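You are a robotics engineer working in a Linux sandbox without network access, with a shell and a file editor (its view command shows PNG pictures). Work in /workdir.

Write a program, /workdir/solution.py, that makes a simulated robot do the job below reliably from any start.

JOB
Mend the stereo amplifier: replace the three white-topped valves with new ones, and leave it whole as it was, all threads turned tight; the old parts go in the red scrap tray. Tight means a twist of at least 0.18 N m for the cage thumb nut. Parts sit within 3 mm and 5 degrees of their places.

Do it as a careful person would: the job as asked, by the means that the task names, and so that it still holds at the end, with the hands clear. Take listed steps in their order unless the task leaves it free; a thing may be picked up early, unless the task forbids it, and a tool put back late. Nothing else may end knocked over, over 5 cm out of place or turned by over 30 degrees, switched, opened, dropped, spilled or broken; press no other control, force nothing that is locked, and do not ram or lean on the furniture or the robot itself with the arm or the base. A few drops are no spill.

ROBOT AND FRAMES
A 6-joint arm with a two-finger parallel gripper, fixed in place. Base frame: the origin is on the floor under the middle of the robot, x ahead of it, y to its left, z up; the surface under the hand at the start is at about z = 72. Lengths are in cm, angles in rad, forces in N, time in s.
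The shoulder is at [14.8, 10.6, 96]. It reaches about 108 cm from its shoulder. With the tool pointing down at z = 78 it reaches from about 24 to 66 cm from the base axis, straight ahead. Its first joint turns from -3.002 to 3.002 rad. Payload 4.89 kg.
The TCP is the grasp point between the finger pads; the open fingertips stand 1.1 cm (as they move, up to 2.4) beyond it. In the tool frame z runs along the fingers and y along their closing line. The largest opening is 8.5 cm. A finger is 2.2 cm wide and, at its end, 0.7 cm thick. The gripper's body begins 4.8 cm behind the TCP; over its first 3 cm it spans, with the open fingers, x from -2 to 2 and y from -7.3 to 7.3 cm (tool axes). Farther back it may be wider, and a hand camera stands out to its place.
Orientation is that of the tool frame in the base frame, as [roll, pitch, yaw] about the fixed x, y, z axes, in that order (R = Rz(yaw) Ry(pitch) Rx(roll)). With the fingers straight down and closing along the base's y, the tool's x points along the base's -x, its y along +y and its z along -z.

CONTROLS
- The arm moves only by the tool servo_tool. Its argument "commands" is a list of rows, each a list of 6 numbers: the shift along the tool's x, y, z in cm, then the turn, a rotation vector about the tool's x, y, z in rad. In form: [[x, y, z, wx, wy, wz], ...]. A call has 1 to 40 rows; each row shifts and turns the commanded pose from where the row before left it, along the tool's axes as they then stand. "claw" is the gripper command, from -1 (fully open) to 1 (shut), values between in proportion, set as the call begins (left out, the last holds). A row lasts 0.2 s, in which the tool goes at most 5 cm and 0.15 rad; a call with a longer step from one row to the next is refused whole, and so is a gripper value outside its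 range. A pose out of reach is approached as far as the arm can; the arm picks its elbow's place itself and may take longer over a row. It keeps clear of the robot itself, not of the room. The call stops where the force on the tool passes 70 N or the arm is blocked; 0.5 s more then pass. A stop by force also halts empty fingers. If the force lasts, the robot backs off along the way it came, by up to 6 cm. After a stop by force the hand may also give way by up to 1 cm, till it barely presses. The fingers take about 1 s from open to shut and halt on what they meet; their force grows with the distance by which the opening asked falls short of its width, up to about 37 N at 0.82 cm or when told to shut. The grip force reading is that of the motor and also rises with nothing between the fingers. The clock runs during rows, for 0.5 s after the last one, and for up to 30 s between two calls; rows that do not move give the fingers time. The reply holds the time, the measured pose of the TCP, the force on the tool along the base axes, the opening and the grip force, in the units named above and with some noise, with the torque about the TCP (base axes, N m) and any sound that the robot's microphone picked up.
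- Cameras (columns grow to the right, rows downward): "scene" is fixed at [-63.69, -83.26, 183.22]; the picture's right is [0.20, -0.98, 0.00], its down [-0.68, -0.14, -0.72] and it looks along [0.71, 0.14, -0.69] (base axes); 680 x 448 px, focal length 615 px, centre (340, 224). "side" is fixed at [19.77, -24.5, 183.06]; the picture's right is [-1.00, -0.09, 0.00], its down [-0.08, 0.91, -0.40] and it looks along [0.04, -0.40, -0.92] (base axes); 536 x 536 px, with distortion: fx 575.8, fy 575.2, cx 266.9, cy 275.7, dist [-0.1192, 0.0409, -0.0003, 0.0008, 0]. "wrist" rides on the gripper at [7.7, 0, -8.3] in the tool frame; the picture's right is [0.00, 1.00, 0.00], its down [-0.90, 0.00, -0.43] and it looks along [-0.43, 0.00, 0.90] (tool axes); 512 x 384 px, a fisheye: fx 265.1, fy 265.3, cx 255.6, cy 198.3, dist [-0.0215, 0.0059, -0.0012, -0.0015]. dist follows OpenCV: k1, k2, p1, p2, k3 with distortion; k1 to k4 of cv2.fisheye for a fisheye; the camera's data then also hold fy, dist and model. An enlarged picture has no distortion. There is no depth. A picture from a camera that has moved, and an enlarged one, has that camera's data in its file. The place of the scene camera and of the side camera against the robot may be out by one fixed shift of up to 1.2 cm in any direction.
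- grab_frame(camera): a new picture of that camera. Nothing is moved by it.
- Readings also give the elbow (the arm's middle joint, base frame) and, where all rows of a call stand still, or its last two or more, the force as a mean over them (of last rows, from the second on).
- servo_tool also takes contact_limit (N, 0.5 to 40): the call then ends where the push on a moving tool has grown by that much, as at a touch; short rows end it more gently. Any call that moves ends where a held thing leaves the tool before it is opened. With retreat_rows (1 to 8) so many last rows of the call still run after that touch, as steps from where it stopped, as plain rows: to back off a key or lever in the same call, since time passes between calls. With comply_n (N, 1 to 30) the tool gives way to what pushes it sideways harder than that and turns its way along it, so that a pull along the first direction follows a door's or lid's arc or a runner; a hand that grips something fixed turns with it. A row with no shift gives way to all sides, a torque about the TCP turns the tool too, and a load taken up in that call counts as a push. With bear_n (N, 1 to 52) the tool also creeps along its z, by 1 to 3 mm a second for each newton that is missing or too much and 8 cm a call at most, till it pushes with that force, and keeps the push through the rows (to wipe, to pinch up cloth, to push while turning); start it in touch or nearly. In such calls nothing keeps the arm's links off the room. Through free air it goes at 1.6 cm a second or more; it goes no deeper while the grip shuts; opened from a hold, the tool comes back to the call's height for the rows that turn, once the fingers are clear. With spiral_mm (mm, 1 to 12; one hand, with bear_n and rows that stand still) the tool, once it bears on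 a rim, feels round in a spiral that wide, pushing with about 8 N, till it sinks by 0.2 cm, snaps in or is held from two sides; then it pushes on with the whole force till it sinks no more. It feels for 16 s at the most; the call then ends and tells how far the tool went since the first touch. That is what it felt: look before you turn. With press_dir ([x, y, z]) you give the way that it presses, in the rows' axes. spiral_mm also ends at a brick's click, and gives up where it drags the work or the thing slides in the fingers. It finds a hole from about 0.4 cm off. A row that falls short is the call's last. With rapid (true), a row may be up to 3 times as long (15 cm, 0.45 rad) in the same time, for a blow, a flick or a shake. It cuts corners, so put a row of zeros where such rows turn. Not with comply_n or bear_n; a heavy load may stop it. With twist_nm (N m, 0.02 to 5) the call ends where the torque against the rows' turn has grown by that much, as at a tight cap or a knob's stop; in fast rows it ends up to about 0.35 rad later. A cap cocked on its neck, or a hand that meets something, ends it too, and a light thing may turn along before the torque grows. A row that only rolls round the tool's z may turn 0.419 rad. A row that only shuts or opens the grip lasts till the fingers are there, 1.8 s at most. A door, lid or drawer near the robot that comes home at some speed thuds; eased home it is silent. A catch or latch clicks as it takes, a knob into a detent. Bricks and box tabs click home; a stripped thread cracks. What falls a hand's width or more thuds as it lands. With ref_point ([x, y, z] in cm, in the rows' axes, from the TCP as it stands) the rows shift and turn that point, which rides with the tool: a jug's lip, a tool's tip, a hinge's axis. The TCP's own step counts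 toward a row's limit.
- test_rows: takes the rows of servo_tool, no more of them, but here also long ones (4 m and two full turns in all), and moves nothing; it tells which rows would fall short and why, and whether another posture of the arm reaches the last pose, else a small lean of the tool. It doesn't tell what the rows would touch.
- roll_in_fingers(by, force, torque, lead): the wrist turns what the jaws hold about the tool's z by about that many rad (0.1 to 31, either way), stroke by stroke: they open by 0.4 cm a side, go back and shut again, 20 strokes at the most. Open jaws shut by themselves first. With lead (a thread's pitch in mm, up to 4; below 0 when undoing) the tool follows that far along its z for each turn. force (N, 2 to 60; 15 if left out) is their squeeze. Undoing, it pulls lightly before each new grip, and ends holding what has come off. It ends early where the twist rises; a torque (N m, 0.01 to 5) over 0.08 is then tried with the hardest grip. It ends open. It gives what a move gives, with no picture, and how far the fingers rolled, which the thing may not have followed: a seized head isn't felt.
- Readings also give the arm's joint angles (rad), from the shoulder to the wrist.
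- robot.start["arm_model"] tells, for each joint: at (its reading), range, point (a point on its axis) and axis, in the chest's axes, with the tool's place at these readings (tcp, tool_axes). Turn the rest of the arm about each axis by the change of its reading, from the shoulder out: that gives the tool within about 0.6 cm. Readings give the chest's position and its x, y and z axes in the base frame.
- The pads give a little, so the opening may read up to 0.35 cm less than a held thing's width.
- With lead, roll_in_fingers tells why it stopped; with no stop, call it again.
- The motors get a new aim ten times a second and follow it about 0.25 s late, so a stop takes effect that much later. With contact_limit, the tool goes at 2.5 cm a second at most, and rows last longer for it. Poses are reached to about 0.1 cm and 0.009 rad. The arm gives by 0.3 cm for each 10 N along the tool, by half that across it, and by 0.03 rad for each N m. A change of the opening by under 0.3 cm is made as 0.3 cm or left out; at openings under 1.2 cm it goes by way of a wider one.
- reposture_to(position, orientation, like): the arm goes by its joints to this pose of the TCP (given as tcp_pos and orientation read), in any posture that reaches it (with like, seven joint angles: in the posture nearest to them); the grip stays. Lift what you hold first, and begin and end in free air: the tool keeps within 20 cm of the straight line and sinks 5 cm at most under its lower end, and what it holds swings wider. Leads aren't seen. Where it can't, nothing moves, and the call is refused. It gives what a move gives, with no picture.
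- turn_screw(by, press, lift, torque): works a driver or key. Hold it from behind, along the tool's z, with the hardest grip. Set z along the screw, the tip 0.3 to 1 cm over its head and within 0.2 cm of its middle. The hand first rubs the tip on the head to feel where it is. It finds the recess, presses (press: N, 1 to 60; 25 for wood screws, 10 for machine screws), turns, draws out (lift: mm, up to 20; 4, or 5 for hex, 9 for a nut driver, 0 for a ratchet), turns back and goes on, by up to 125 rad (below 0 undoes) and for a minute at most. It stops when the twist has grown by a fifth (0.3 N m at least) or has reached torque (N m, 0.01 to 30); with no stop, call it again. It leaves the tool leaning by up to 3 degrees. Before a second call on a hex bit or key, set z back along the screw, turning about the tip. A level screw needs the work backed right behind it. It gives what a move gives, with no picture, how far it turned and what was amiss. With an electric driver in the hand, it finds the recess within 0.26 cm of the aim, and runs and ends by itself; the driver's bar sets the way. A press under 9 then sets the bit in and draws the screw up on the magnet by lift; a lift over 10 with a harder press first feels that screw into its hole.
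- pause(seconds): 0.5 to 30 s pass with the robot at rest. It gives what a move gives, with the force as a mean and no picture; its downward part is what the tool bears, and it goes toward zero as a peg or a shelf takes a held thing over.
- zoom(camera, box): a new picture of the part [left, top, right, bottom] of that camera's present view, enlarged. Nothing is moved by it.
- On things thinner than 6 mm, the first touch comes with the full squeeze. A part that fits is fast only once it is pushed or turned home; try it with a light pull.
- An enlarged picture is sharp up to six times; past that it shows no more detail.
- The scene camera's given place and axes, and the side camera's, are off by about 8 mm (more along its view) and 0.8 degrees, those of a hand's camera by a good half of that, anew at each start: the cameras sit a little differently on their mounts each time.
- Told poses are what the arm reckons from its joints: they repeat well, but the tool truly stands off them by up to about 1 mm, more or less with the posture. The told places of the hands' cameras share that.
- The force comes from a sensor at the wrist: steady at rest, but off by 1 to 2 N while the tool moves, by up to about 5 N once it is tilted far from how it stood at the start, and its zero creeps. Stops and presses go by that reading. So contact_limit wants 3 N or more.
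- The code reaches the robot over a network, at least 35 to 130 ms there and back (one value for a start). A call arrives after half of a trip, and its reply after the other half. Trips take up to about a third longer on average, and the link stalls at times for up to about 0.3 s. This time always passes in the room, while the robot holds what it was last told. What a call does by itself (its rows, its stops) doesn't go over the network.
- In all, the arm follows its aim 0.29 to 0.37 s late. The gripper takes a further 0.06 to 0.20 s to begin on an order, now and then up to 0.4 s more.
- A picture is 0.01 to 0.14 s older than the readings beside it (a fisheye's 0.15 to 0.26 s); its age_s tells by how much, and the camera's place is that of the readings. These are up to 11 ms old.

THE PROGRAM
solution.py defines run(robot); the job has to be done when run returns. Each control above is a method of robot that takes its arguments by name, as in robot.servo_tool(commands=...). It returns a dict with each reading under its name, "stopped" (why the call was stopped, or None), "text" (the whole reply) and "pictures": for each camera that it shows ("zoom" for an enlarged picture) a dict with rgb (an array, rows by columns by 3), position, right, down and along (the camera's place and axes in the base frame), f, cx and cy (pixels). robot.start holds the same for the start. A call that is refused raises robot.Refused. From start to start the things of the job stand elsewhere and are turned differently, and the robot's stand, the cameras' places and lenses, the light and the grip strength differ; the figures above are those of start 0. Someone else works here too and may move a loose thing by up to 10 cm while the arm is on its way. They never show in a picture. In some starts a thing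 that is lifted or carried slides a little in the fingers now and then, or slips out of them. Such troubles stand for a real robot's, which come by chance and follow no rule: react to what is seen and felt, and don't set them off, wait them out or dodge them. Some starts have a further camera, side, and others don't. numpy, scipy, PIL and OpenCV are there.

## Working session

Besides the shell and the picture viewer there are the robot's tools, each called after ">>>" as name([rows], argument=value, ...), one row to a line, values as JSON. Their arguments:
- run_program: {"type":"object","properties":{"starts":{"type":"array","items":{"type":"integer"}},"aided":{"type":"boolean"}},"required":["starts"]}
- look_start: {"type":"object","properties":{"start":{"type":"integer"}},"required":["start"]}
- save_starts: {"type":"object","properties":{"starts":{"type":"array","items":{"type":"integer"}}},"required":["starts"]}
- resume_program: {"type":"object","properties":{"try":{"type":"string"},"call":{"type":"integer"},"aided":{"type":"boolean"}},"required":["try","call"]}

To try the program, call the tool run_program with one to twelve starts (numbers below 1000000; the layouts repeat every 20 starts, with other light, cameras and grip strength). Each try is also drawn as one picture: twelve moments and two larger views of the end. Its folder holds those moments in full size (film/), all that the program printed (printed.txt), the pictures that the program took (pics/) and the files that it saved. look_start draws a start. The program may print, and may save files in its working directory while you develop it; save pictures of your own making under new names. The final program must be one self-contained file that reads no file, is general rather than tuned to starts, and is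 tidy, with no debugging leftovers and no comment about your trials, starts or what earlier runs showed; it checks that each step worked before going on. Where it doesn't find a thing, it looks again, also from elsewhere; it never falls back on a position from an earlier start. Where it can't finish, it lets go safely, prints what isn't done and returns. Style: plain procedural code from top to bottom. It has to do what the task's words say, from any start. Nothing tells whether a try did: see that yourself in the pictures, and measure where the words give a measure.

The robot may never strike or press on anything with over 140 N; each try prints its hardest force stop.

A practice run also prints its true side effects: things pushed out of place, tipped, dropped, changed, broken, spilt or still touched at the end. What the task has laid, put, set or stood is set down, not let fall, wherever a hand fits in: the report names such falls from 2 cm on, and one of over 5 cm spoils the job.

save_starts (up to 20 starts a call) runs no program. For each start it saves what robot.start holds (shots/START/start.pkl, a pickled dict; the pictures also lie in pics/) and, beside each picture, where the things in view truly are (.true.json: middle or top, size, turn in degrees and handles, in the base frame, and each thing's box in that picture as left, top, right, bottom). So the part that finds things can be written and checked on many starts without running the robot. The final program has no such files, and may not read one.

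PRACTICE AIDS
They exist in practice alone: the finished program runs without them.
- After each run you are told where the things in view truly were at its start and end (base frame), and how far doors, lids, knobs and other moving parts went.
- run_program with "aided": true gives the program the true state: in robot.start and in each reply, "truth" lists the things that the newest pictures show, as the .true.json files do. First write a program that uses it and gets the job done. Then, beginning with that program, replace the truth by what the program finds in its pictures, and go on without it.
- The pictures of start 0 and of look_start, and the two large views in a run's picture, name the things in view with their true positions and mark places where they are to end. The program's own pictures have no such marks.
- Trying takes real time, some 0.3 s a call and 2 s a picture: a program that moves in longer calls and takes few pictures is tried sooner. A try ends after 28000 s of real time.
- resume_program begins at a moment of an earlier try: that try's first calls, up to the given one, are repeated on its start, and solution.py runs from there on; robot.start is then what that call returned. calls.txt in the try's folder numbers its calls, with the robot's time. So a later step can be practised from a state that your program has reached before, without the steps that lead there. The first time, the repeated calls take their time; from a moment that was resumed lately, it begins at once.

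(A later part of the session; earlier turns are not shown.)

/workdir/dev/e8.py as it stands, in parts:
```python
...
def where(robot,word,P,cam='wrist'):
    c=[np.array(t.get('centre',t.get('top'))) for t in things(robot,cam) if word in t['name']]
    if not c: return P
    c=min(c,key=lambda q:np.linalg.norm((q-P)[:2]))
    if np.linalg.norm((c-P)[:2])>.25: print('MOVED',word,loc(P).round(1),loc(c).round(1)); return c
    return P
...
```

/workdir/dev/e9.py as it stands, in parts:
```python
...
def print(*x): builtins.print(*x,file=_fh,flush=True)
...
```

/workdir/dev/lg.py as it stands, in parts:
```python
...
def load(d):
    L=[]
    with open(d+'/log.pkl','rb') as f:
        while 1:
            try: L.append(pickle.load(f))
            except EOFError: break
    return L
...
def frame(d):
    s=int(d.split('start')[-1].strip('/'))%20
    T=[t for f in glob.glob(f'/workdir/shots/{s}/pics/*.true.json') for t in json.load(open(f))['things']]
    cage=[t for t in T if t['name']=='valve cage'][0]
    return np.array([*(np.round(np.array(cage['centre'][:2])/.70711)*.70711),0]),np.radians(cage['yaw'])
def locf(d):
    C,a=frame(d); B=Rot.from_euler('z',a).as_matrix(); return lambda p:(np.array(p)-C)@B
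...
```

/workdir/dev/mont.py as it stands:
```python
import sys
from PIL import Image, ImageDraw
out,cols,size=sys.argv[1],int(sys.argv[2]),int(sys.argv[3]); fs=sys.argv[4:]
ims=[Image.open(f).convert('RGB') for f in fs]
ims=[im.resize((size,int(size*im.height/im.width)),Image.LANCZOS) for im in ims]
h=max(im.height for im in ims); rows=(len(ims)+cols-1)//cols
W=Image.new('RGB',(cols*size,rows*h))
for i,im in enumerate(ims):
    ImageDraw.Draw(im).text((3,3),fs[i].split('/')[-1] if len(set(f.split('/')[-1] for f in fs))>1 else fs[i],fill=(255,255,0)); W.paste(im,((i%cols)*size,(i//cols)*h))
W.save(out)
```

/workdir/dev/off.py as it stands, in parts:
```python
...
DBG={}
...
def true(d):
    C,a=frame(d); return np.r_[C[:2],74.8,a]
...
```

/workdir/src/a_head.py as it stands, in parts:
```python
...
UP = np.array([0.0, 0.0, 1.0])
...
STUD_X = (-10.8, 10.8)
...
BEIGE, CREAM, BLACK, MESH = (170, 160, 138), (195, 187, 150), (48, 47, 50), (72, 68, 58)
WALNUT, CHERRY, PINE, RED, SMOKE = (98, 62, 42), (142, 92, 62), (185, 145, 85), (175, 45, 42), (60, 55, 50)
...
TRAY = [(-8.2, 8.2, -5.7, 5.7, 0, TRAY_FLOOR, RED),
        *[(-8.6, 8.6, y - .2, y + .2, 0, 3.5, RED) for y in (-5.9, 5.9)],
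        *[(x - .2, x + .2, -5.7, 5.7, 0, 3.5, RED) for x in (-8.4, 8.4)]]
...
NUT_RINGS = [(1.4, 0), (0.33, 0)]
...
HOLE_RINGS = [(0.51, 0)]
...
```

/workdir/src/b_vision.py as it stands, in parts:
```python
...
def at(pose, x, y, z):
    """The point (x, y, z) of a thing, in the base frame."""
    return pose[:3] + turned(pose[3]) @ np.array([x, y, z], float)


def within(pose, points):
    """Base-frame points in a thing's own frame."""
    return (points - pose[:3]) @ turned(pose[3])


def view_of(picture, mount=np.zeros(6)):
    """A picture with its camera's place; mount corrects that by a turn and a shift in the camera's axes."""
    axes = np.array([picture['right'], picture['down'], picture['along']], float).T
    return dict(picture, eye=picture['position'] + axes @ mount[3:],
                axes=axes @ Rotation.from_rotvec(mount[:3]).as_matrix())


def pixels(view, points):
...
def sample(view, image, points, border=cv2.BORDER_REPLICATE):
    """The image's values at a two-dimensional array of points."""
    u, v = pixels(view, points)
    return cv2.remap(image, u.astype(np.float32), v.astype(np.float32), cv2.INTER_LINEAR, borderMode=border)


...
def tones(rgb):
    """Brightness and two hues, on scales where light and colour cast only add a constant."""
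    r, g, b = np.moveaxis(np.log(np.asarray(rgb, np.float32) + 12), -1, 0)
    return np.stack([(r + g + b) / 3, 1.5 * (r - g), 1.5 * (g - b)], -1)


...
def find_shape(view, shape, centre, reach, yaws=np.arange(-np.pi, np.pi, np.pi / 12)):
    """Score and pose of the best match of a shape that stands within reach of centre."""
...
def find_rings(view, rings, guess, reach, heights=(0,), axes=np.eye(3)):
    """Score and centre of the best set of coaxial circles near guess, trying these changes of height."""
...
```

```bash
cd /workdir; python3 - <<'E'
import sys,glob,re; sys.path.insert(0,'/workdir/dev')
from lg import *
for d in sorted(glob.glob('runs/016_start*'))+sorted(glob.glob('runs/013_start*')):
    L=load(d); loc=locf(d); t=open(d+'/dbg.txt').read()
    idx=[int(x) for x in re.findall(r'\[(\d+)\] lay touch',t)]
    print(d,re.findall(r'the scrap tray (\S+ \[.*?\])',t),re.findall(r'\] tray (\S+ \[.*?\])',t))
    for i in idx:
        e=L[min(i+5,len(L)-1)]
        if 'truth' not in e: continue
        print('    ',loc(L[i]['tcp_pos'])[0].round(1),[(loc(v['centre']).round(1).tolist(),v['tilt']) for v in e['truth'] if 'white' in v['name'] and loc(v['centre'])[0]>15], [loc(v['top']).round(1).tolist() for v in e['truth'] if v['name']=='scrap'])
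E
```

```text
runs/016_start21 ['0.72 [30.08 11.71  0.  ]'] ['0.33 [-0.5   0.58  0.  ]', '0.29 [-0.04  0.62  0.  ]', '0.25 [-0.33  0.57  0.  ]']
     35.0 [([34.5, 12.0, 76.8], 90)] [[30.0, 11.5, 75.2]]
     30.0 [([34.5, 12.0, 76.8], 90), ([29.9, 11.7, 76.8], 90)] [[30.0, 11.5, 75.2]]
     25.0 [([34.5, 12.0, 76.8], 90), ([29.9, 11.7, 76.8], 90), ([25.0, 11.4, 76.8], 90)] [[30.0, 11.5, 75.2]]
runs/016_start22 [] []
runs/016_start23 ['0.72 [30.08 11.71  0.  ]'] ['0.34 [-0.65  0.4   0.  ]', '0.32 [-0.3   0.13  0.  ]', '0.31 [0.17 0.17 0.  ]']
     35.1 [([35.6, 11.9, 76.8], 90)] [[30.0, 11.5, 75.2]]
     30.1 [([35.6, 11.9, 76.8], 90), ([30.2, 12.0, 76.8], 90)] [[30.0, 11.5, 75.2]]
     25.0 [([35.6, 11.9, 76.8], 90), ([30.2, 12.0, 76.8], 90), ([25.1, 11.6, 76.8], 90)] [[30.0, 11.5, 75.2]]
runs/016_start25 ['0.73 [30.03 11.84  0.  ]'] ['0.27 [-1.78  5.83  0.  ]', '0.8 [-0.92 -0.23  0.  ]', '0.26 [-0.59  6.17  0.  ]', '0.81 [ 0.17 -0.    0.  ]', '0.21 [11.82  7.7   0.  ]', '0.75 [ 0.51 -0.09  0.  ]', '0.2 [11.71  7.93  0.  ]', '0.75 [-0.13  0.01  0.  ]', '0.23 [7.83 6.06 0.  ]', '0.66 [0.17 0.   0.  ]', '0.22 [7.91 5.7  0.  ]', '0.69 [0. 0. 0.]']
     34.3 [([36.5, 11.9, 76.7], 90)] [[30.0, 11.6, 75.2]]
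     29.6 [([36.5, 11.9, 76.7], 90), ([29.7, 11.4, 76.8], 90)] [[30.0, 11.6, 75.2]]
     24.8 [([36.5, 11.9, 76.7], 90), ([29.7, 11.4, 76.8], 90), ([24.7, 11.4, 76.8], 90)] [[30.0, 11.6, 75.2]]
runs/016_start27 ['0.74 [30.18 11.83  0.  ]'] ['0.26 [-1.98  6.07  0.  ]', '0.74 [-1.85 -0.26  0.  ]', '0.25 [1.52 1.45 0.  ]', '0.76 [0.29 0.11 0.  ]', '0.23 [11.92  7.39  0.  ]', '0.75 [ 1.07 -0.1   0.  ]', '0.23 [11.47  7.93  0.  ]', '0.75 [0.06 0.03 0.  ]', '0.22 [6.21 4.12 0.  ]', '0.67 [0. 0. 0.]', '0.22 [6.18 4.07 0.  ]', '0.68 [ 0.17 -0.01  0.  ]']
     33.6 [([33.6, 11.7, 76.8], 90)] [[30.0, 11.5, 75.2]]
     29.8 [([33.8, 11.8, 76.7], 90), ([29.7, 11.6, 76.8], 90)] [[30.0, 11.5, 75.2]]
     25.0 [([33.8, 11.8, 76.8], 90), ([29.7, 11.6, 76.8], 90), ([24.5, 11.2, 76.8], 90)] [[30.0, 11.5, 75.2]]
runs/016_start28 ['0.75 [30.28 11.77  0.  ]'] ['0.26 [-0.56  1.22  0.  ]', '0.22 [11.87  8.09  0.  ]', '0.74 [-0.45 -0.28  0.  ]', '0.23 [-0.09  1.47  0.  ]', '0.23 [0.11 1.27 0.  ]']
     35.2 [([35.3, 11.8, 76.8], 90)] [[30.0, 11.5, 75.2]]
     29.8 [([35.3, 11.8, 76.8], 90), ([30.2, 11.7, 76.8], 90)] [[30.0, 11.5, 75.2]]
     24.8 [([35.3, 11.8, 76.8], 90), ([30.2, 11.7, 76.8], 90), ([24.9, 11.5, 76.8], 90)] [[30.0, 11.5, 75.2]]
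runs/016_start31 ['0.74 [30.11 11.75  0.  ]'] ['0.28 [-0.37  0.92  0.  ]', '0.24 [0.2  1.06 0.  ]', '0.22 [11.14  5.64  0.  ]', '0.67 [ 0.21 -0.36  0.  ]', '0.26 [-0.13  0.71  0.  ]']
     35.2 [([35.1, 11.7, 76.8], 90)] [[30.3, 11.4, 75.2]]
     30.2 [([35.1, 11.7, 76.8], 90), ([30.4, 11.8, 76.8], 90)] [[30.3, 11.4, 75.2]]
     25.4 [([35.1, 11.7, 76.8], 90), ([30.4, 11.8, 76.8], 90), ([25.2, 11.0, 76.8], 90)] [[30.3, 11.4, 75.2]]
runs/016_start32 ['0.7 [29.91 11.71  0.  ]'] ['0.26 [0.29 0.99 0.  ]', '0.23 [0.07 1.19 0.  ]', '0.2 [1.5  7.04 0.  ]', '0.64 [ 0.08 -0.09  0.  ]', '0.24 [0.15 0.76 0.  ]']
     34.9 [([36.0, 12.1, 76.7], 90)] [[30.0, 11.5, 75.2]]
     29.9 [([36.0, 12.1, 76.7], 90), ([29.9, 11.7, 76.8], 90)] [[30.0, 11.5, 75.2]]
     25.0 [([36.0, 12.1, 76.8], 90), ([29.9, 11.7, 76.8], 90), ([25.0, 11.3, 76.8], 90)] [[30.0, 11.5, 75.2]]
runs/016_start35 ['0.72 [30.08 11.71  0.  ]'] ['0.37 [-0.2   0.03  0.  ]', '0.31 [-0.17  0.    0.  ]', '0.28 [-0.33 -0.09  0.  ]']
     35.1 [([33.9, 12.0, 76.7], 90)] [[29.9, 11.5, 75.2]]
     30.1 [([34.1, 11.9, 76.7], 90), ([29.8, 11.7, 76.8], 90)] [[29.9, 11.5, 75.2]]
     25.0 [([34.1, 11.9, 76.8], 90), ([29.8, 11.7, 76.8], 90), ([25.0, 11.2, 76.8], 90)] [[29.9, 11.5, 75.2]]
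runs/016_start37 ['0.73 [30.07 11.71  0.  ]'] ['0.27 [-0.19  1.21  0.  ]', '0.21 [-0.08  1.6   0.  ]', '0.75 [-0.38 -0.04  0.  ]', '0.21 [11.54  8.    0.  ]', '0.74 [ 0.1  -0.07  0.  ]', '0.2 [6.19 3.88 0.  ]', '0.68 [0.04 0.04 0.  ]', '0.2 [6.47 3.65 0.  ]', '0.68 [0. 0. 0.]']
     35.2 [([35.0, 12.2, 76.8], 90)] [[30.0, 11.5, 75.2]]
     29.8 [([35.0, 12.2, 76.8], 90), ([29.6, 11.5, 76.8], 90)] [[30.0, 11.5, 75.2]]
     24.8 [([35.0, 12.2, 76.8], 90), ([29.6, 11.5, 76.8], 90), ([24.8, 11.5, 76.8], 90)] [[30.0, 11.5, 75.2]]
runs/016_start38 ['0.71 [30.04 11.75  0.  ]'] ['0.34 [-0.24  0.49  0.  ]', '0.28 [-0.12  0.71  0.  ]', '0.25 [-0.41  0.58  0.  ]']
     35.3 [([35.0, 12.2, 76.8], 90)] [[30.0, 11.5, 75.2]]
     30.1 [([35.0, 12.2, 76.8], 90), ([29.7, 11.8, 76.8], 90)] [[30.0, 11.5, 75.2]]
     25.2 [([35.0, 12.2, 76.8], 90), ([29.7, 11.8, 76.8], 90), ([25.1, 11.6, 76.8], 90)] [[30.0, 11.5, 75.2]]
runs/016_start39 ['0.7 [29.98 11.63  0.  ]'] ['0.35 [0.09 0.34 0.  ]', '0.31 [-0.2  0.5  0. ]', '0.33 [-0.04  0.27  0.  ]']
     35.1 [([35.0, 12.0, 76.8], 90)] [[30.0, 11.5, 75.2]]
     30.1 [([35.0, 12.0, 76.8], 90), ([30.1, 11.8, 76.8], 90)] [[30.0, 11.5, 75.2]]
     25.1 [([35.0, 12.0, 76.8], 90), ([30.1, 11.8, 76.8], 90), ([25.0, 11.2, 76.8], 90)] [[30.0, 11.5, 75.2]]
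runs/013_start0 ['0.71 [29.9  11.71  0.  ]'] ['0.36 [-0.15  0.55  0.  ]', '0.3 [0.07 0.62 0.  ]', '0.25 [-0.05  0.54  0.  ]']
     34.9 [([35.0, 12.1, 76.8], 90)] [[30.0, 11.6, 75.2]]
     29.9 [([35.0, 12.1, 76.8], 90), ([30.1, 11.8, 76.8], 90)] [[30.0, 11.6, 75.2]]
     24.9 [([35.0, 12.1, 76.8], 90), ([30.1, 11.8, 76.8], 90), ([25.0, 11.6, 76.8], 90)] [[30.0, 11.6, 75.2]]
runs/013_start13 ['0.69 [30.18 11.68  0.  ]'] ['0.35 [-0.54  0.37  0.  ]', '0.3 [-0.18  0.35  0.  ]', '0.28 [0.04 0.27 0.  ]']
     35.2 [([36.0, 12.0, 76.8], 90)] [[30.0, 11.5, 75.2]]
     30.2 [([36.0, 12.0, 76.8], 90), ([30.3, 11.8, 76.8], 90)] [[30.0, 11.5, 75.2]]
     25.2 [([36.0, 12.0, 76.8], 90), ([30.3, 11.8, 76.8], 90), ([25.2, 11.6, 76.8], 90)] [[30.0, 11.5, 75.2]]
runs/013_start4 ['0.69 [29.87 11.75  0.  ]'] ['0.32 [-0.02  0.28  0.  ]', '0.3 [0.05 0.35 0.  ]', '0.29 [0.39 0.34 0.  ]']
     34.8 [([34.8, 12.0, 76.8], 90)] [[30.0, 11.5, 75.2]]
     29.9 [([34.8, 12.0, 76.8], 90), ([29.9, 11.7, 76.8], 90)] [[30.0, 11.5, 75.2]]
     24.8 [([34.8, 12.0, 76.8], 90), ([29.9, 11.7, 76.8], 90), ([24.2, 11.3, 76.8], 90)] [[30.0, 11.5, 75.2]]
runs/013_start6 ['0.72 [29.99 11.8   0.  ]'] ['0.32 [0.09 0.42 0.  ]', '0.3 [-0.04  0.62  0.  ]', '0.28 [0.01 0.4  0.  ]']
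     35.0 [([35.8, 12.0, 76.8], 90)] [[30.0, 11.5, 75.2]]
     30.1 [([35.8, 12.0, 76.8], 90), ([30.0, 11.7, 76.8], 90)] [[30.0, 11.5, 75.2]]
     25.1 [([35.8, 12.0, 76.8], 90), ([30.0, 11.7, 76.8], 90), ([25.0, 11.4, 76.8], 90)] [[30.0, 11.5, 75.2]]
```

```bash
cd /workdir; ls runs/016_start25/pics/*_wrist.png | tr '\n' ' '; python3 - <<'E'
import pickle; from PIL import Image
for s in (25,35):
  for i in range(3):
    v,b=pickle.load(open(f'runs/016_start{s}/lay{i}.pkl','rb')); Image.fromarray(v['rgb']).save(f'v/lay{s}_{i}.png')
E
python3 dev/mont.py v/m.png 3 500 $(ls runs/016_start25/pics/*_wrist.png | sed -n '6,8p') v/lay25_2.png v/lay25_1.png v/lay25_0.png
```

```text
runs/016_start25/pics/000_wrist.png runs/016_start25/pics/005_wrist.png runs/016_start25/pics/039_wrist.png runs/016_start25/pics/043_wrist.png runs/016_start25/pics/046_wrist.png runs/016_start25/pics/202_wrist.png runs/016_start25/pics/206_wrist.png runs/016_start25/pics/211_wrist.png runs/016_start25/pics/214_wrist.png runs/016_start25/pics/225_wrist.png runs/016_start25/pics/243_wrist.png runs/016_start25/pics/246_wrist.png runs/016_start25/pics/251_wrist.png runs/016_start25/pics/255_wrist.png runs/016_start25/pics/265_wrist.png runs/016_start25/pics/284_wrist.png runs/016_start25/pics/287_wrist.png runs/016_start25/pics/292_wrist.png runs/016_start25/pics/296_wrist.png runs/016_start25/pics/306_wrist.png runs/016_start25/pics/448_wrist.png runs/016_start25/pics/564_wrist.png 
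```

View /workdir/v/m.png

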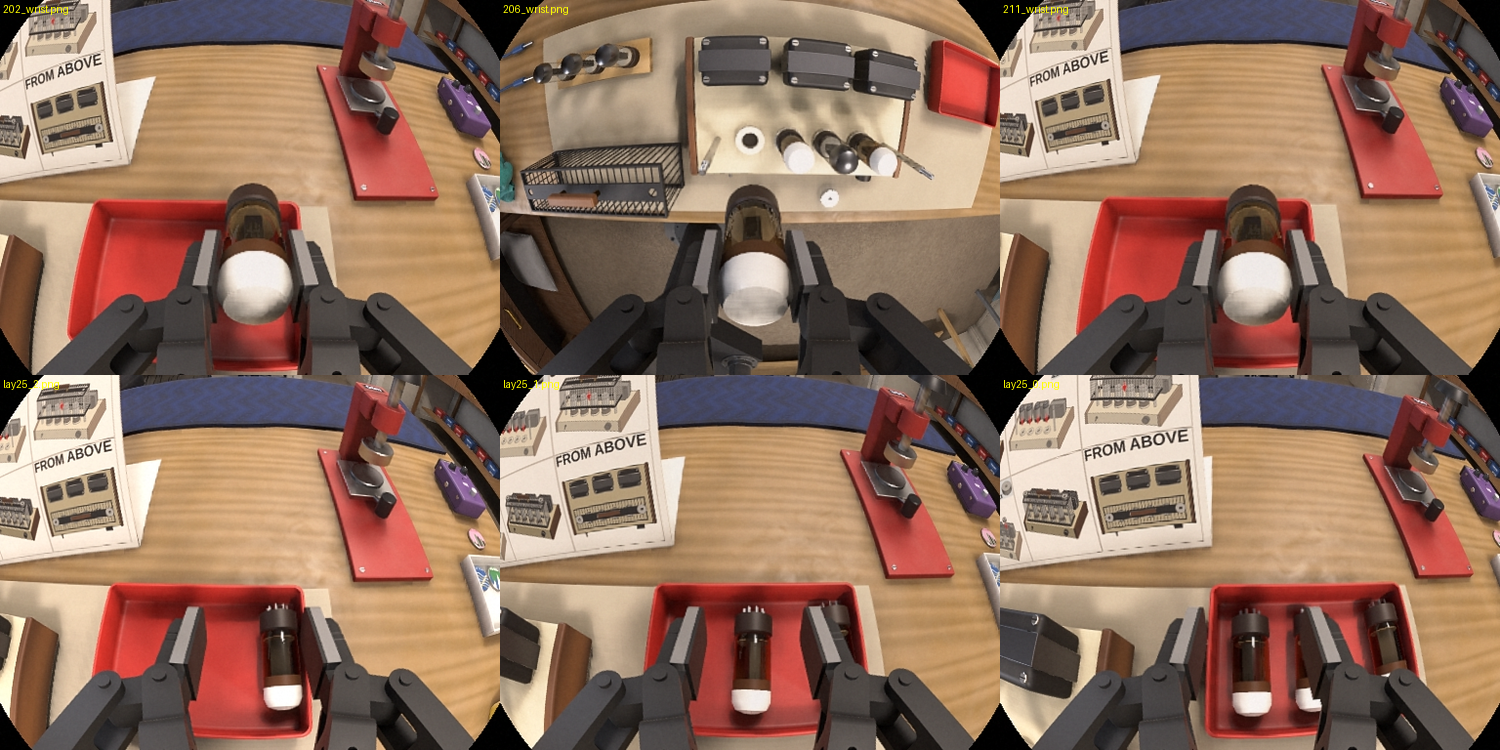

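```bash
cd /workdir; cat dev/off.py; cat runs/016_start25/pics/202_wrist.json; grep bench runs/016_start25/dbg.txt; grep mount runs/016_start25/dbg.txt
```

```text
import sys,pickle,glob,time; sys.path.insert(0,'/workdir/dev')
DBG={}
exec(open('/workdir/src/a_head.py').read()); exec(open('/workdir/src/b_vision.py').read())
from lg import frame
def true(d):
    C,a=frame(d); return np.r_[C[:2],74.8,a]
def pk(d,n): return pickle.load(open(f'{d}/{n}.pkl','rb'))
DIRS=sorted(glob.glob('/workdir/runs/008_start*'))+sorted(glob.glob('/workdir/runs/009_start*'))
wrap=lambda a:(a+np.pi)%(2*np.pi)-np.pi
{"position": [3.06, -90.75, 95.63], "right": [-0.7003, -0.7138, -0.0004], "down": [-0.6083, 0.5972, -0.5227], "along": [0.3734, -0.3659, -0.8525], "f": 265.1, "cx": 255.6, "cy": 198.3, "fy": 265.3, "dist": [-0.0215, 0.0059, -0.0012, -0.0015], "model": "fisheye", "age_s": 0.198}[1] STEP survey_bench () 0.0
[42] bench {'amp': [22.66, -60.759, 74.82, -2.356], 'tray': [9.801, -90.372, 74.82, -2.344], 'holder': [51.102, -48.448, 74.82, -2.379], 'cage': [39.624, -36.713, 74.82, -2.356], 'nuts': [[19.475, -49.8, 74.82, -2.356], [11.699, -57.58, 74.82, -2.356]], 'lanes': [5.0, 0.0, -5.0], 'spares': [-5.5, 0.0, 5.5]}
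[29] mount [-0.005  0.003 -0.001 -0.242 -0.169  0.89 ] miss [0.002 0.003 0.013 0.004 0.009 0.012 0.007 0.019] span 21.611 board 74.82
```

```bash
cd /workdir; cat >> dev/off.py <<'E'
import json,re
from PIL import Image
def pic(f):
    p={k:(np.array(v) if isinstance(v,list) else v) for k,v in json.load(open(f[:-4]+'.json')).items()}; p['rgb']=np.array(Image.open(f).convert('RGB')); return p
def mount_of(d):
    return np.array(re.findall(r'mount \[(.*?)\]',open(d+'/dbg.txt').read())[-1].split(),float)
E
cat > dev/t7.py <<'E'
from off import *
np.set_printoptions(precision=1,suppress=True)
from multiprocessing import Pool
def one(d):
    amp=true(d); tray=np.r_[at(amp,30,11.5,0),amp[3]]; m=mount_of(d); out=[]
    for f in sorted(glob.glob(d+'/pics/*_wrist.png')):
        p=pic(f); l=within(amp,p['position'])
        if not(l[0]>20 and l[2]<22.5 and l[1]>4): continue
        v=view_of(p,m)
        v['rgb']=np.where(v['rgb'].max(-1,keepdims=True)<90,np.add(RED,BEIGE)//2,v['rgb'])
        s,pose=find_shape(v,TRAY,tray[:3]+[1.2,-2,0],13,tray[3]+np.arange(-3,4)*np.pi/12)
        out.append('%.2f %s %.2f'%(s,within(tray,pose[:3])[:2],pose[3]-tray[3]))
    return d[-7:]+' '+' | '.join(out[:9])
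with Pool(4) as P:
    for r in P.imap(one,[d for d in sorted(glob.glob('/workdir/runs/016_start*')) if '22' not in d[-2:]]): print(r)
E
cd dev; nproc; time python3 t7.py
```

```text
2
start21 0.35 [-0.5  0.8] 0.05 | 0.42 [21.4 13.6] 0.05 | 0.24 [0.3 0.7] -0.03
start23 0.39 [-0.6  0.4] 0.07 | 0.42 [21.6 13.6] -0.01 | 0.26 [0.2 0.2] -0.01
start25 0.25 [0.  1.7] 0.08 | 0.26 [-0.4  1.6] 0.05 | 0.19 [10.1  8.3] -0.05 | 0.20 [10.6  8.4] -0.04 | 0.20 [6.1 5.8] 0.74 | 0.19 [7. 6.] 0.63
start27 0.28 [0.1 1.5] 0.09 | 0.30 [-0.1  1.5] 0.03 | 0.19 [10.4  7.7] 0.59 | 0.30 [18.3 13.9] 0.02 | 0.19 [6.2 5.8] 0.74 | 0.23 [14.5 13.1] 0.10
start28 0.26 [-0.2  1.5] 0.06 | 0.43 [21.7 13.8] 0.04 | 0.43 [21.6 13.8] 0.07 | 0.27 [16.8 13.8] 0.08
start31 0.29 [-0.1  0.9] 0.11 | 0.27 [18.5 13.6] 0.00 | 0.20 [11.6  6.3] 0.85 | 0.21 [0.1 0.5] -0.06
start32 0.30 [0.5 1.2] 0.08 | 0.26 [0.  1.3] -0.04 | 0.19 [7.2 6.6] 0.63 | 0.23 [-0.3  0.8] -0.03
start35 0.37 [-0.2  0.2] 0.02 | 0.34 [-0.1  0.2] 0.00 | 0.30 [-0.6  0.5] -0.07
start37 0.28 [-0.   1.3] 0.07 | 0.41 [21.6 13.7] 0.06 | 0.42 [21.4 13.8] 0.07 | 0.14 [6.3 5.7] 0.75 | 0.14 [6.4 5.8] 0.75
start38 0.40 [-0.2  0.7] 0.06 | 0.37 [19.1 13.3] -0.39 | 0.25 [-0.5  0.8] -0.02
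start39 0.37 [-0.3  0.5] 0.06 | 0.35 [-0.2  0.7] 0.03 | 0.32 [0.  0.5] 0.00
real	0m8.846s
user	0m15.602s
sys	0m0.439s
```

```bash
cd /workdir; ls runs/016_start37/film; python3 - <<'E'
import sys; sys.path.insert(0,'dev')
from lg import *
L=load('runs/016_start37'); C,a=frame('x_start37'); B=Rot.from_euler('z',a).as_matrix()
for i in (397,398,406,414):
    e=L[i]; R=B.T@Rot.from_euler('xyz',e['orientation']).as_matrix(); print(R[:,0],R[:,1],np.array(e['force'])@B,np.array(e['torque'])@B)
E
python3 - <<'E'
from PIL import Image
import glob
fs=sorted(glob.glob('/workdir/runs/016_start37/film/*'))
print(Image.open(fs[0]).size)
E
python3 dev/mont.py v/m.png 3 660 $(ls runs/016_start37/film/* | sed -n '2p;4p;6p;8p;10p;12p')
```

```text
00_0s.png
01_38s.png
02_66s.png
03_104s.png
04_152s.png
05_214s.png
06_269s.png
07_376s.png
08_519s.png
09_693s.png
10_770s.png
11_870s.png
[-0.25 -0.97  0.  ] [-0.97  0.25 -0.  ] [-0.42 -0.14  0.9 ] [ 0.02 -0.12  0.03]
[-0.25 -0.97 -0.  ] [-0.97  0.25 -0.  ] [-0.71 -1.13  0.7 ] [ 0.18 -0.17  0.02]
[-0.25 -0.97 -0.  ] [-0.97  0.25 -0.  ] [-0.42 -0.42  0.8 ] [ 0.08 -0.09  0.02]
[-0.25 -0.97 -0.  ] [-0.97  0.25 -0.01] [-0.64 -1.48  2.1 ] [ 0.25 -0.16  0.02]
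(640, 400)
```

View /workdir/v/m.png

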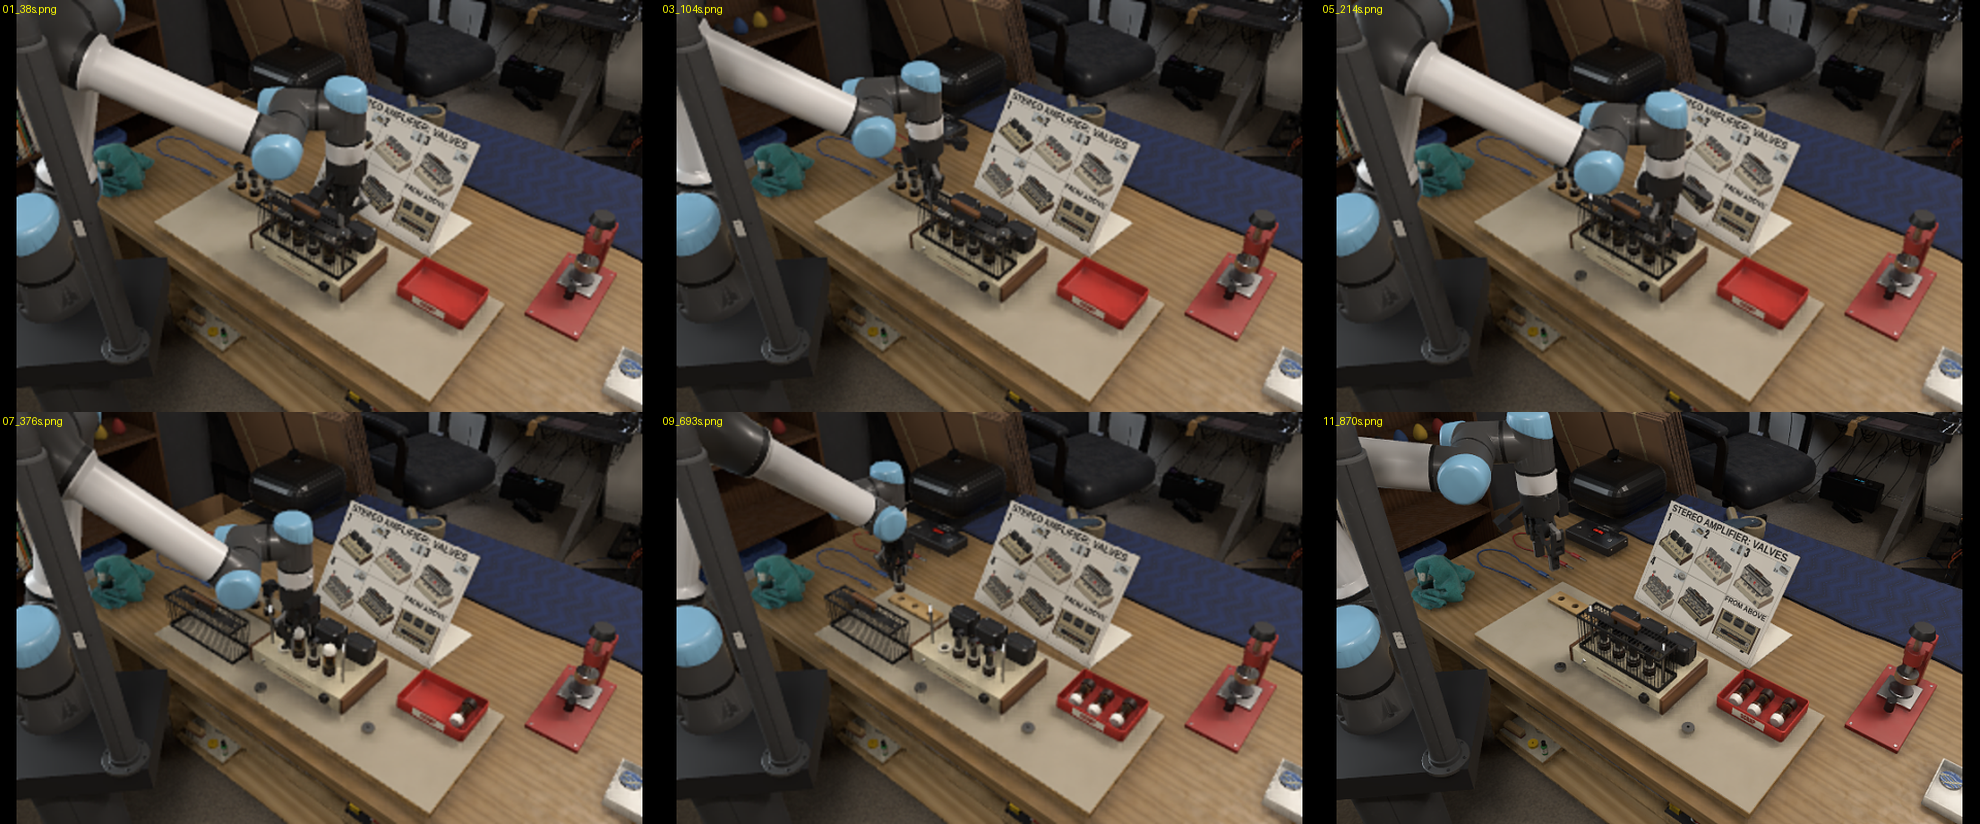

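```bash
cd /workdir; cat > dev/t7.py <<'E'
from off import *
np.set_printoptions(precision=2,suppress=True,linewidth=200)
def rimred(view,tray):
    red=(tones(view['rgb'])[...,1]>1.0).astype(np.float32)
    out=[]
    for m in (-0.8,1.5):
        far=[at(tray,x,6+m,3.5) for x in np.linspace(-8,8,17)]
        sides=[at(tray,s*(8.5+m),y,3.5) for s in(-1,1) for y in np.linspace(-3,5,9)]
        out.append(sample(view,red,np.array([far+sides])).mean())
    return out
for d in sorted(glob.glob('/workdir/runs/016_start*')):
    if d[-2:]=='22': continue
    amp=true(d); tray=np.r_[at(amp,30,11.7,0),amp[3]]; m=mount_of(d); R=[]
    for f in sorted(glob.glob(d+'/pics/*_wrist.png')):
        p=pic(f); l=within(amp,p['position'])
        if not(l[0]>20 and l[2]<22.5 and l[1]>4): continue
        v=view_of(p,m)
        R.append([rimred(v,np.r_[at(tray,*s,0),tray[3]]) for s in ((0,0),(.6,.6),(-.6,-.6),(3,0),(-3,0),(0,3),(0,-3),(8,0),(-8,0))])
    R=np.array(R); print(d[-2:],'in min',R[:,:3,0].min(0),'out max',R[:,:3,1].max(0),'moved: diff max',(R[:,3:,0]-3*R[:,3:,1]).max(0))
E
cd dev; python3 t7.py; cd ..; python3 dev/mont.py v/m.png 4 480 runs/016_start37/pics/{434,440,446,454}_zoom.png $(ls runs/016_start27/pics/*_zoom.png | tail -4)
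```

```text
21 in min [0.68 0.06 0.67] out max [0. 0. 0.] moved: diff max [ 0.24  0.1   0.34 -0.51 -0.21  0.28]
23 in min [0.69 0.09 0.63] out max [0. 0. 0.] moved: diff max [ 0.32  0.03  0.34 -0.66 -0.11  0.26]
25 in min [0.69 0.04 0.53] out max [0. 0. 0.] moved: diff max [ 0.27  0.15  0.34 -0.56 -0.19  0.29]
27 in min [0.69 0.3  0.66] out max [0. 0. 0.] moved: diff max [ 0.15  0.28  0.34 -0.53 -0.16  0.26]
28 in min [0.71 0.12 0.63] out max [0. 0. 0.] moved: diff max [ 0.27  0.23  0.34 -0.63 -0.21  0.26]
31 in min [0.69 0.28 0.51] out max [0.   0.02 0.  ] moved: diff max [ 0.08  0.    0.34 -0.59 -0.32  0.26]
32 in min [0.69 0.21 0.58] out max [0. 0. 0.] moved: diff max [ 0.25  0.1   0.34 -0.68 -0.23  0.12]
35 in min [0.71 0.06 0.63] out max [0. 0. 0.] moved: diff max [ 0.06  0.2   0.34 -0.57 -0.2   0.26]
37 in min [0.69 0.21 0.65] out max [0. 0. 0.] moved: diff max [ 0.13  0.24  0.34 -0.5  -0.23  0.29]
38 in min [0.71 0.22 0.63] out max [0. 0. 0.] moved: diff max [ 0.08  0.29  0.34 -0.49 -0.1   0.29]
39 in min [0.69 0.18 0.66] out max [0. 0. 0.] moved: diff max [ 0.35  0.    0.34 -0.63  0.02  0.26]
```

View /workdir/v/m.png

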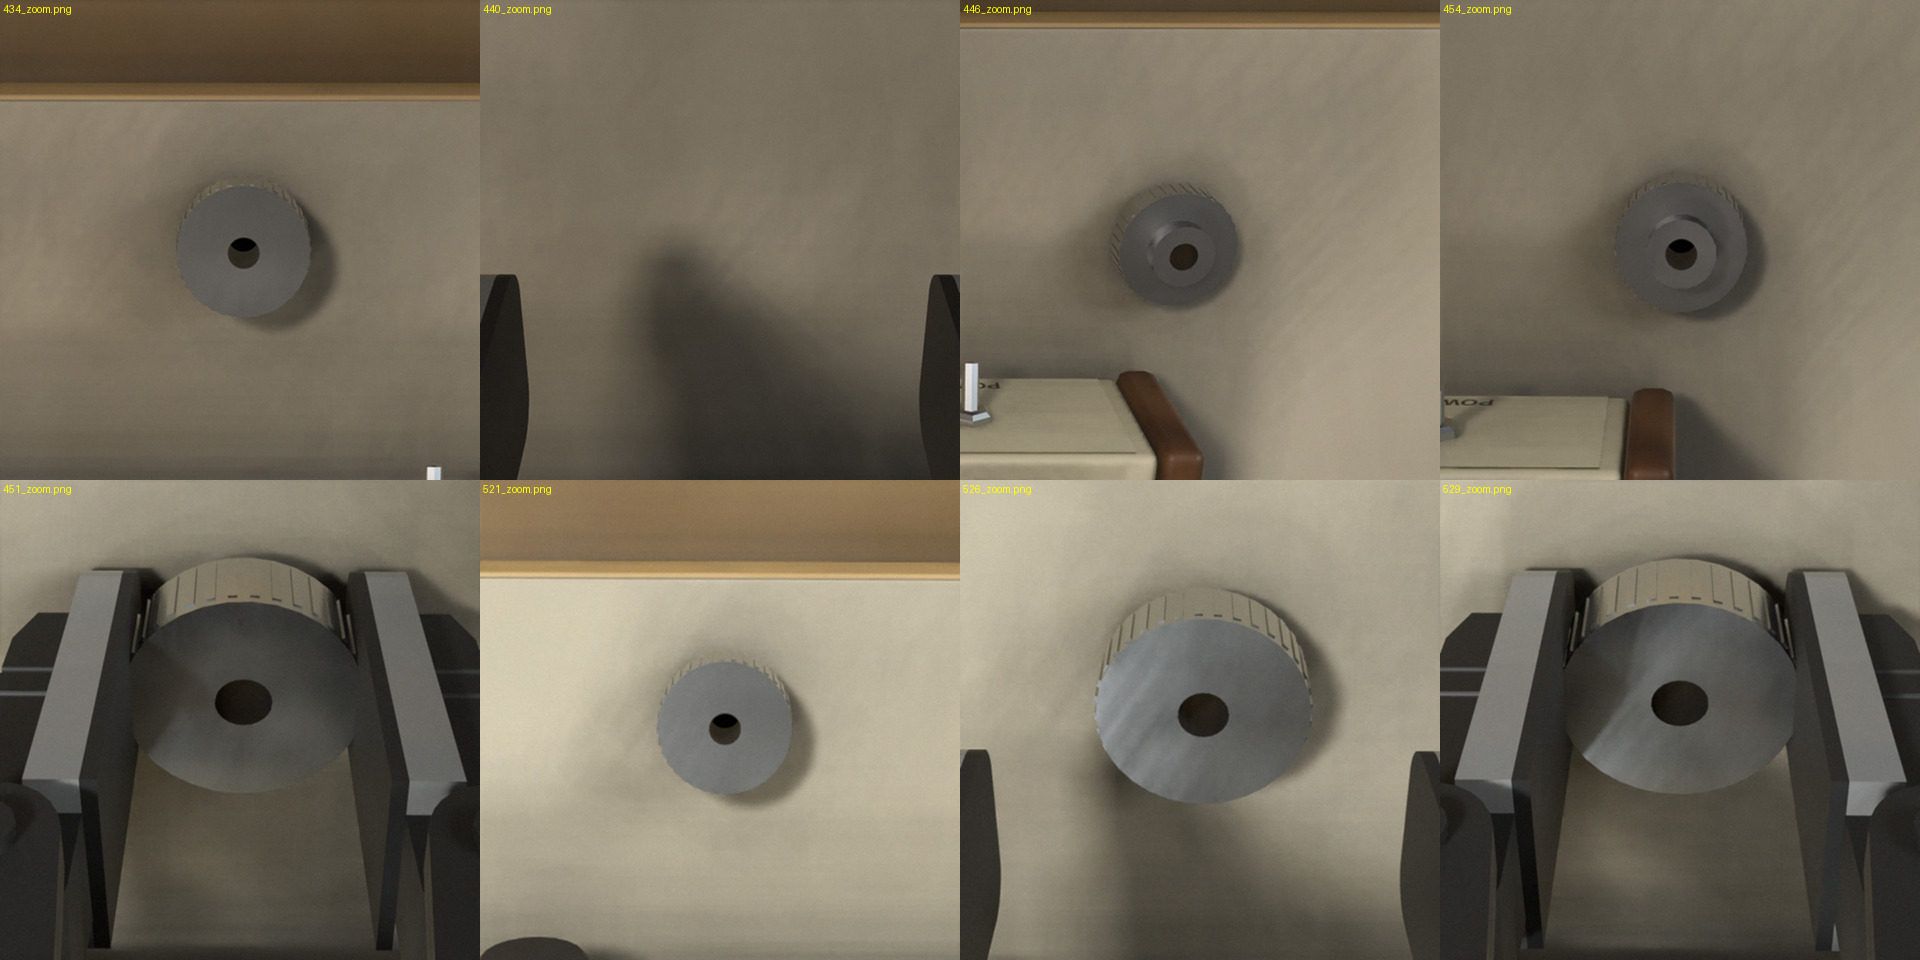

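```bash
cd /workdir; cat > dev/t8.py <<'E'
from off import *
np.set_printoptions(precision=2,suppress=True,linewidth=200)
def test(d,f,xy):
    amp=true(d); v=view_of(pic(f),mount_of(d)); g=at(amp,*xy,1.4)
    out=[]
    for rings in (NUT_RINGS,[(1.4,-.6),(.33,0)],[(1.4,-.6),(.75,0),(.33,0)]):
        s,c=find_rings(v,rings,g,1); out.append('%.2f %s %s'%(s,within(amp,c)[:2],np.array(DBG['rings'])))
    print(f[-26:],within(amp,v['eye']),' | '.join(out))
d='/workdir/runs/016_start37'
test(d,d+'/pics/434_zoom.png',(-5.4,-10))
for n in (446,454,463): test(d,d+f'/pics/{n}_zoom.png',(-14.6,-7.9))
for s in (25,27,28,31,35,38):
    d=f'/workdir/runs/016_start{s}'
    for f in sorted(glob.glob(d+'/pics/*_zoom.png'))[-3:-1]: test(d,f,(5.5,-10))
E
cd dev; python3 t8.py
```

```text
_start37/pics/434_zoom.png [ -5.27 -17.58  30.33] 0.76 [ -5.38 -10.03] [1.41 0.33] | 0.57 [ -5.38 -10.03] [1.45 0.33] | 0.37 [ -5.38 -10.03] [1.45 0.71 0.33]
_start37/pics/446_zoom.png [ -5.31 -17.61  30.33] 0.74 [-14.57  -7.89] [1.38 0.33] | 0.70 [-14.57  -7.88] [1.44 0.33] | 0.63 [-14.57  -7.88] [1.44 0.74 0.33]
_start37/pics/454_zoom.png [-14.5  -15.46  30.34] 0.62 [-14.57  -7.9 ] [1.37 0.33] | 0.72 [-14.57  -7.9 ] [1.42 0.33] | 0.66 [-14.57  -7.9 ] [1.42 0.74 0.33]
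_start37/pics/463_zoom.png [-14.58 -15.49  30.45] 0.64 [-14.55  -7.87] [1.39 0.33] | 0.72 [-14.56  -7.87] [1.42 0.33] | 0.66 [-14.56  -7.87] [1.42 0.74 0.33]
_start25/pics/565_zoom.png [  5.73 -17.37  29.86] 0.00 [  5.79 -10.34] [1.42 0.74 0.33] | 0.00 [  5.81 -10.33] [1.42 0.74 0.33] | 0.00 [ 5.5  -9.57] [1.42 0.74 0.33]
_start25/pics/571_zoom.png [  0.12 -16.2   13.17] 0.00 [ 4.72 -9.43] [1.42 0.74 0.33] | 0.00 [ 5.29 -9.02] [1.42 0.74 0.33] | 0.00 [ 5.69 -8.73] [1.42 0.74 0.33]
_start27/pics/521_zoom.png [  5.59 -17.31  30.14] 0.80 [  5.55 -10.07] [1.4  0.32] | 0.57 [  5.55 -10.07] [1.44 0.32] | 0.38 [  5.55 -10.07] [1.44 0.76 0.32]
_start27/pics/526_zoom.png [  5.64 -17.44  13.51] 0.73 [  5.56 -10.09] [1.4  0.33] | 0.50 [  5.56 -10.09] [1.42 0.33] | 0.32 [  5.56 -10.09] [1.44 0.83 0.33]
_start28/pics/453_zoom.png [  5.2  -17.01  30.42] 0.76 [ 5.42 -9.83] [1.41 0.33] | 0.56 [ 5.42 -9.82] [1.44 0.33] | 0.37 [ 5.42 -9.83] [1.44 0.76 0.33]
_start28/pics/458_zoom.png [  5.18 -16.91  13.71] 0.80 [ 5.42 -9.85] [1.41 0.33] | 0.50 [ 5.42 -9.85] [1.45 0.33] | 0.33 [ 5.41 -9.85] [1.44 0.7  0.33]
_start31/pics/452_zoom.png [  5.4  -16.99  30.52] 0.81 [  5.53 -10.05] [1.4  0.32] | 0.58 [  5.53 -10.05] [1.43 0.32] | 0.39 [  5.53 -10.05] [1.43 0.72 0.32]
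_start31/pics/458_zoom.png [  5.39 -16.97  13.91] 0.85 [  5.49 -10.07] [1.41 0.33] | 0.53 [  5.49 -10.07] [1.44 0.33] | 0.34 [  5.49 -10.07] [1.43 0.8  0.33]
_start35/pics/470_zoom.png [  6.88 -16.98  31.94] 0.78 [  5.46 -10.12] [1.41 0.32] | 0.56 [  5.46 -10.12] [1.43 0.33] | 0.38 [  5.46 -10.12] [1.43 0.79 0.32]
_start35/pics/475_zoom.png [  6.05 -17.72  15.3 ] 0.81 [  5.44 -10.13] [1.4  0.33] | 0.50 [  5.44 -10.13] [1.44 0.33] | 0.34 [  5.44 -10.13] [1.44 0.78 0.33]
_start38/pics/448_zoom.png [  6.06 -18.08  31.18] 0.82 [  5.65 -10.14] [1.4  0.33] | 0.57 [  5.65 -10.14] [1.42 0.32] | 0.38 [  5.65 -10.14] [1.42 0.75 0.32]
_start38/pics/453_zoom.png [  6.18 -18.22  14.53] 0.83 [  5.64 -10.17] [1.4  0.33] | 0.52 [  5.64 -10.17] [1.46 0.33] | 0.35 [  5.64 -10.17] [1.46 0.75 0.33]
```

```bash
cd /workdir; cat > dev/t9.py <<'E'
from off import *
np.set_printoptions(precision=2,suppress=True,linewidth=200)
keep=[]
for d in sorted(glob.glob('/workdir/runs/016_start*')):
    if d[-2:]=='22': continue
    amp=true(d); m=mount_of(d); out=[]
    for f in sorted(glob.glob(d+'/pics/*_zoom.png'))[:9]:
        v=view_of(pic(f),m)
        for x in STUD_X:
            g=at(amp,x,0,16.5); u,w=pixels(v,g)
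            if abs(u-256)<130 and abs(w-256)<130 and within(amp,v['eye'])[2]<36:
                out.append('%.2f/%.2f/%.2f'%(find_rings(v,[(1.4,0)],g,.5)[0],find_rings(v,NUT_RINGS,g,.5)[0],find_rings(v,HOLE_RINGS,g-1.4*UP,.5)[0])); lastf=f
    keep.append(lastf); print(d[-2:],*out)
import os; os.system('python3 /workdir/dev/mont.py /workdir/v/m.png 6 300 '+' '.join(keep))
E
cd dev; python3 t9.py; grep -h "cage in hand" -B1 ../runs/016_start2[5-8]/dbg.txt | cut -c1-100
```

```text
21 0.65/0.75/0.27 0.73/0.69/0.00 0.86/0.80/0.27 0.76/0.75/0.00 0.71/0.68/0.27 0.67/0.74/0.24
23 0.69/0.76/0.24 0.75/0.69/0.00 0.88/0.81/0.27 0.78/0.77/0.27 0.70/0.67/0.27 0.67/0.73/0.25 0.00/0.18/0.61
25 0.66/0.74/0.24 0.76/0.72/0.00 0.85/0.80/0.26 0.76/0.74/0.26 0.70/0.70/0.24 0.69/0.78/0.24
27 0.68/0.76/0.00 0.78/0.73/0.26 0.87/0.83/0.28 0.77/0.76/0.27 0.70/0.68/0.24 0.67/0.74/0.00
28 0.64/0.70/0.24 0.70/0.70/0.00 0.85/0.85/0.26 0.71/0.76/0.26 0.63/0.67/0.25 0.68/0.76/0.25
31 0.66/0.73/0.00 0.69/0.67/0.25 0.87/0.82/0.26 0.70/0.73/0.26 0.66/0.66/0.23 0.67/0.73/0.23
32 0.69/0.76/0.00 0.72/0.69/0.00 0.86/0.87/0.27 0.77/0.81/0.26 0.70/0.69/0.26 0.68/0.77/0.24
35 0.64/0.73/0.00 0.73/0.68/0.16 0.86/0.80/0.27 0.76/0.76/0.29 0.66/0.67/0.26 0.67/0.73/0.25
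37 0.66/0.74/0.00 0.76/0.71/0.26 0.86/0.80/0.26 0.75/0.75/0.26 0.67/0.66/0.25 0.67/0.76/0.24
38 0.65/0.73/0.25 0.75/0.68/0.00 0.85/0.80/0.25 0.76/0.74/0.00 0.68/0.66/0.18 0.67/0.75/0.26
39 0.63/0.70/0.28 0.77/0.70/0.00 0.86/0.81/0.25 0.78/0.77/0.27 0.70/0.65/0.27 0.65/0.72/0.00 0.13/0.20/0.60
[136] rings (0.51, 0) 0.41 [ 0.01 -0.01  0.  ] [np.float64(0.483)]
[136] cage in hand [ 0.02 -0.    2.72] None
--
[407] rings (0.51, 0) 0.42 [0.05 0.01 0.  ] [np.float64(0.514)]
[407] cage in hand [-0.04 -0.    2.73] None
--
[138] rings (0.51, 0) 0.35 [-0.02 -0.05  0.  ] [np.float64(0.502)]
[138] cage in hand [-0.04 -0.    2.57] None
--
[381] rings (0.51, 0) 0.43 [-0.02 -0.05  0.  ] [np.float64(0.492)]
[381] cage in hand [ 0.07 -0.    2.63] None
--
[137] rings (0.51, 0) 0.41 [-0.01 -0.03  0.  ] [np.float64(0.512)]
[137] cage in hand [0.05 0.   2.71] None
--
[322] rings (0.51, 0) 0.45 [ 0.02 -0.02  0.  ] [np.float64(0.515)]
[322] cage in hand [0.03 0.   2.76] [1.083e+01 1.000e-02 2.760e+00]
```

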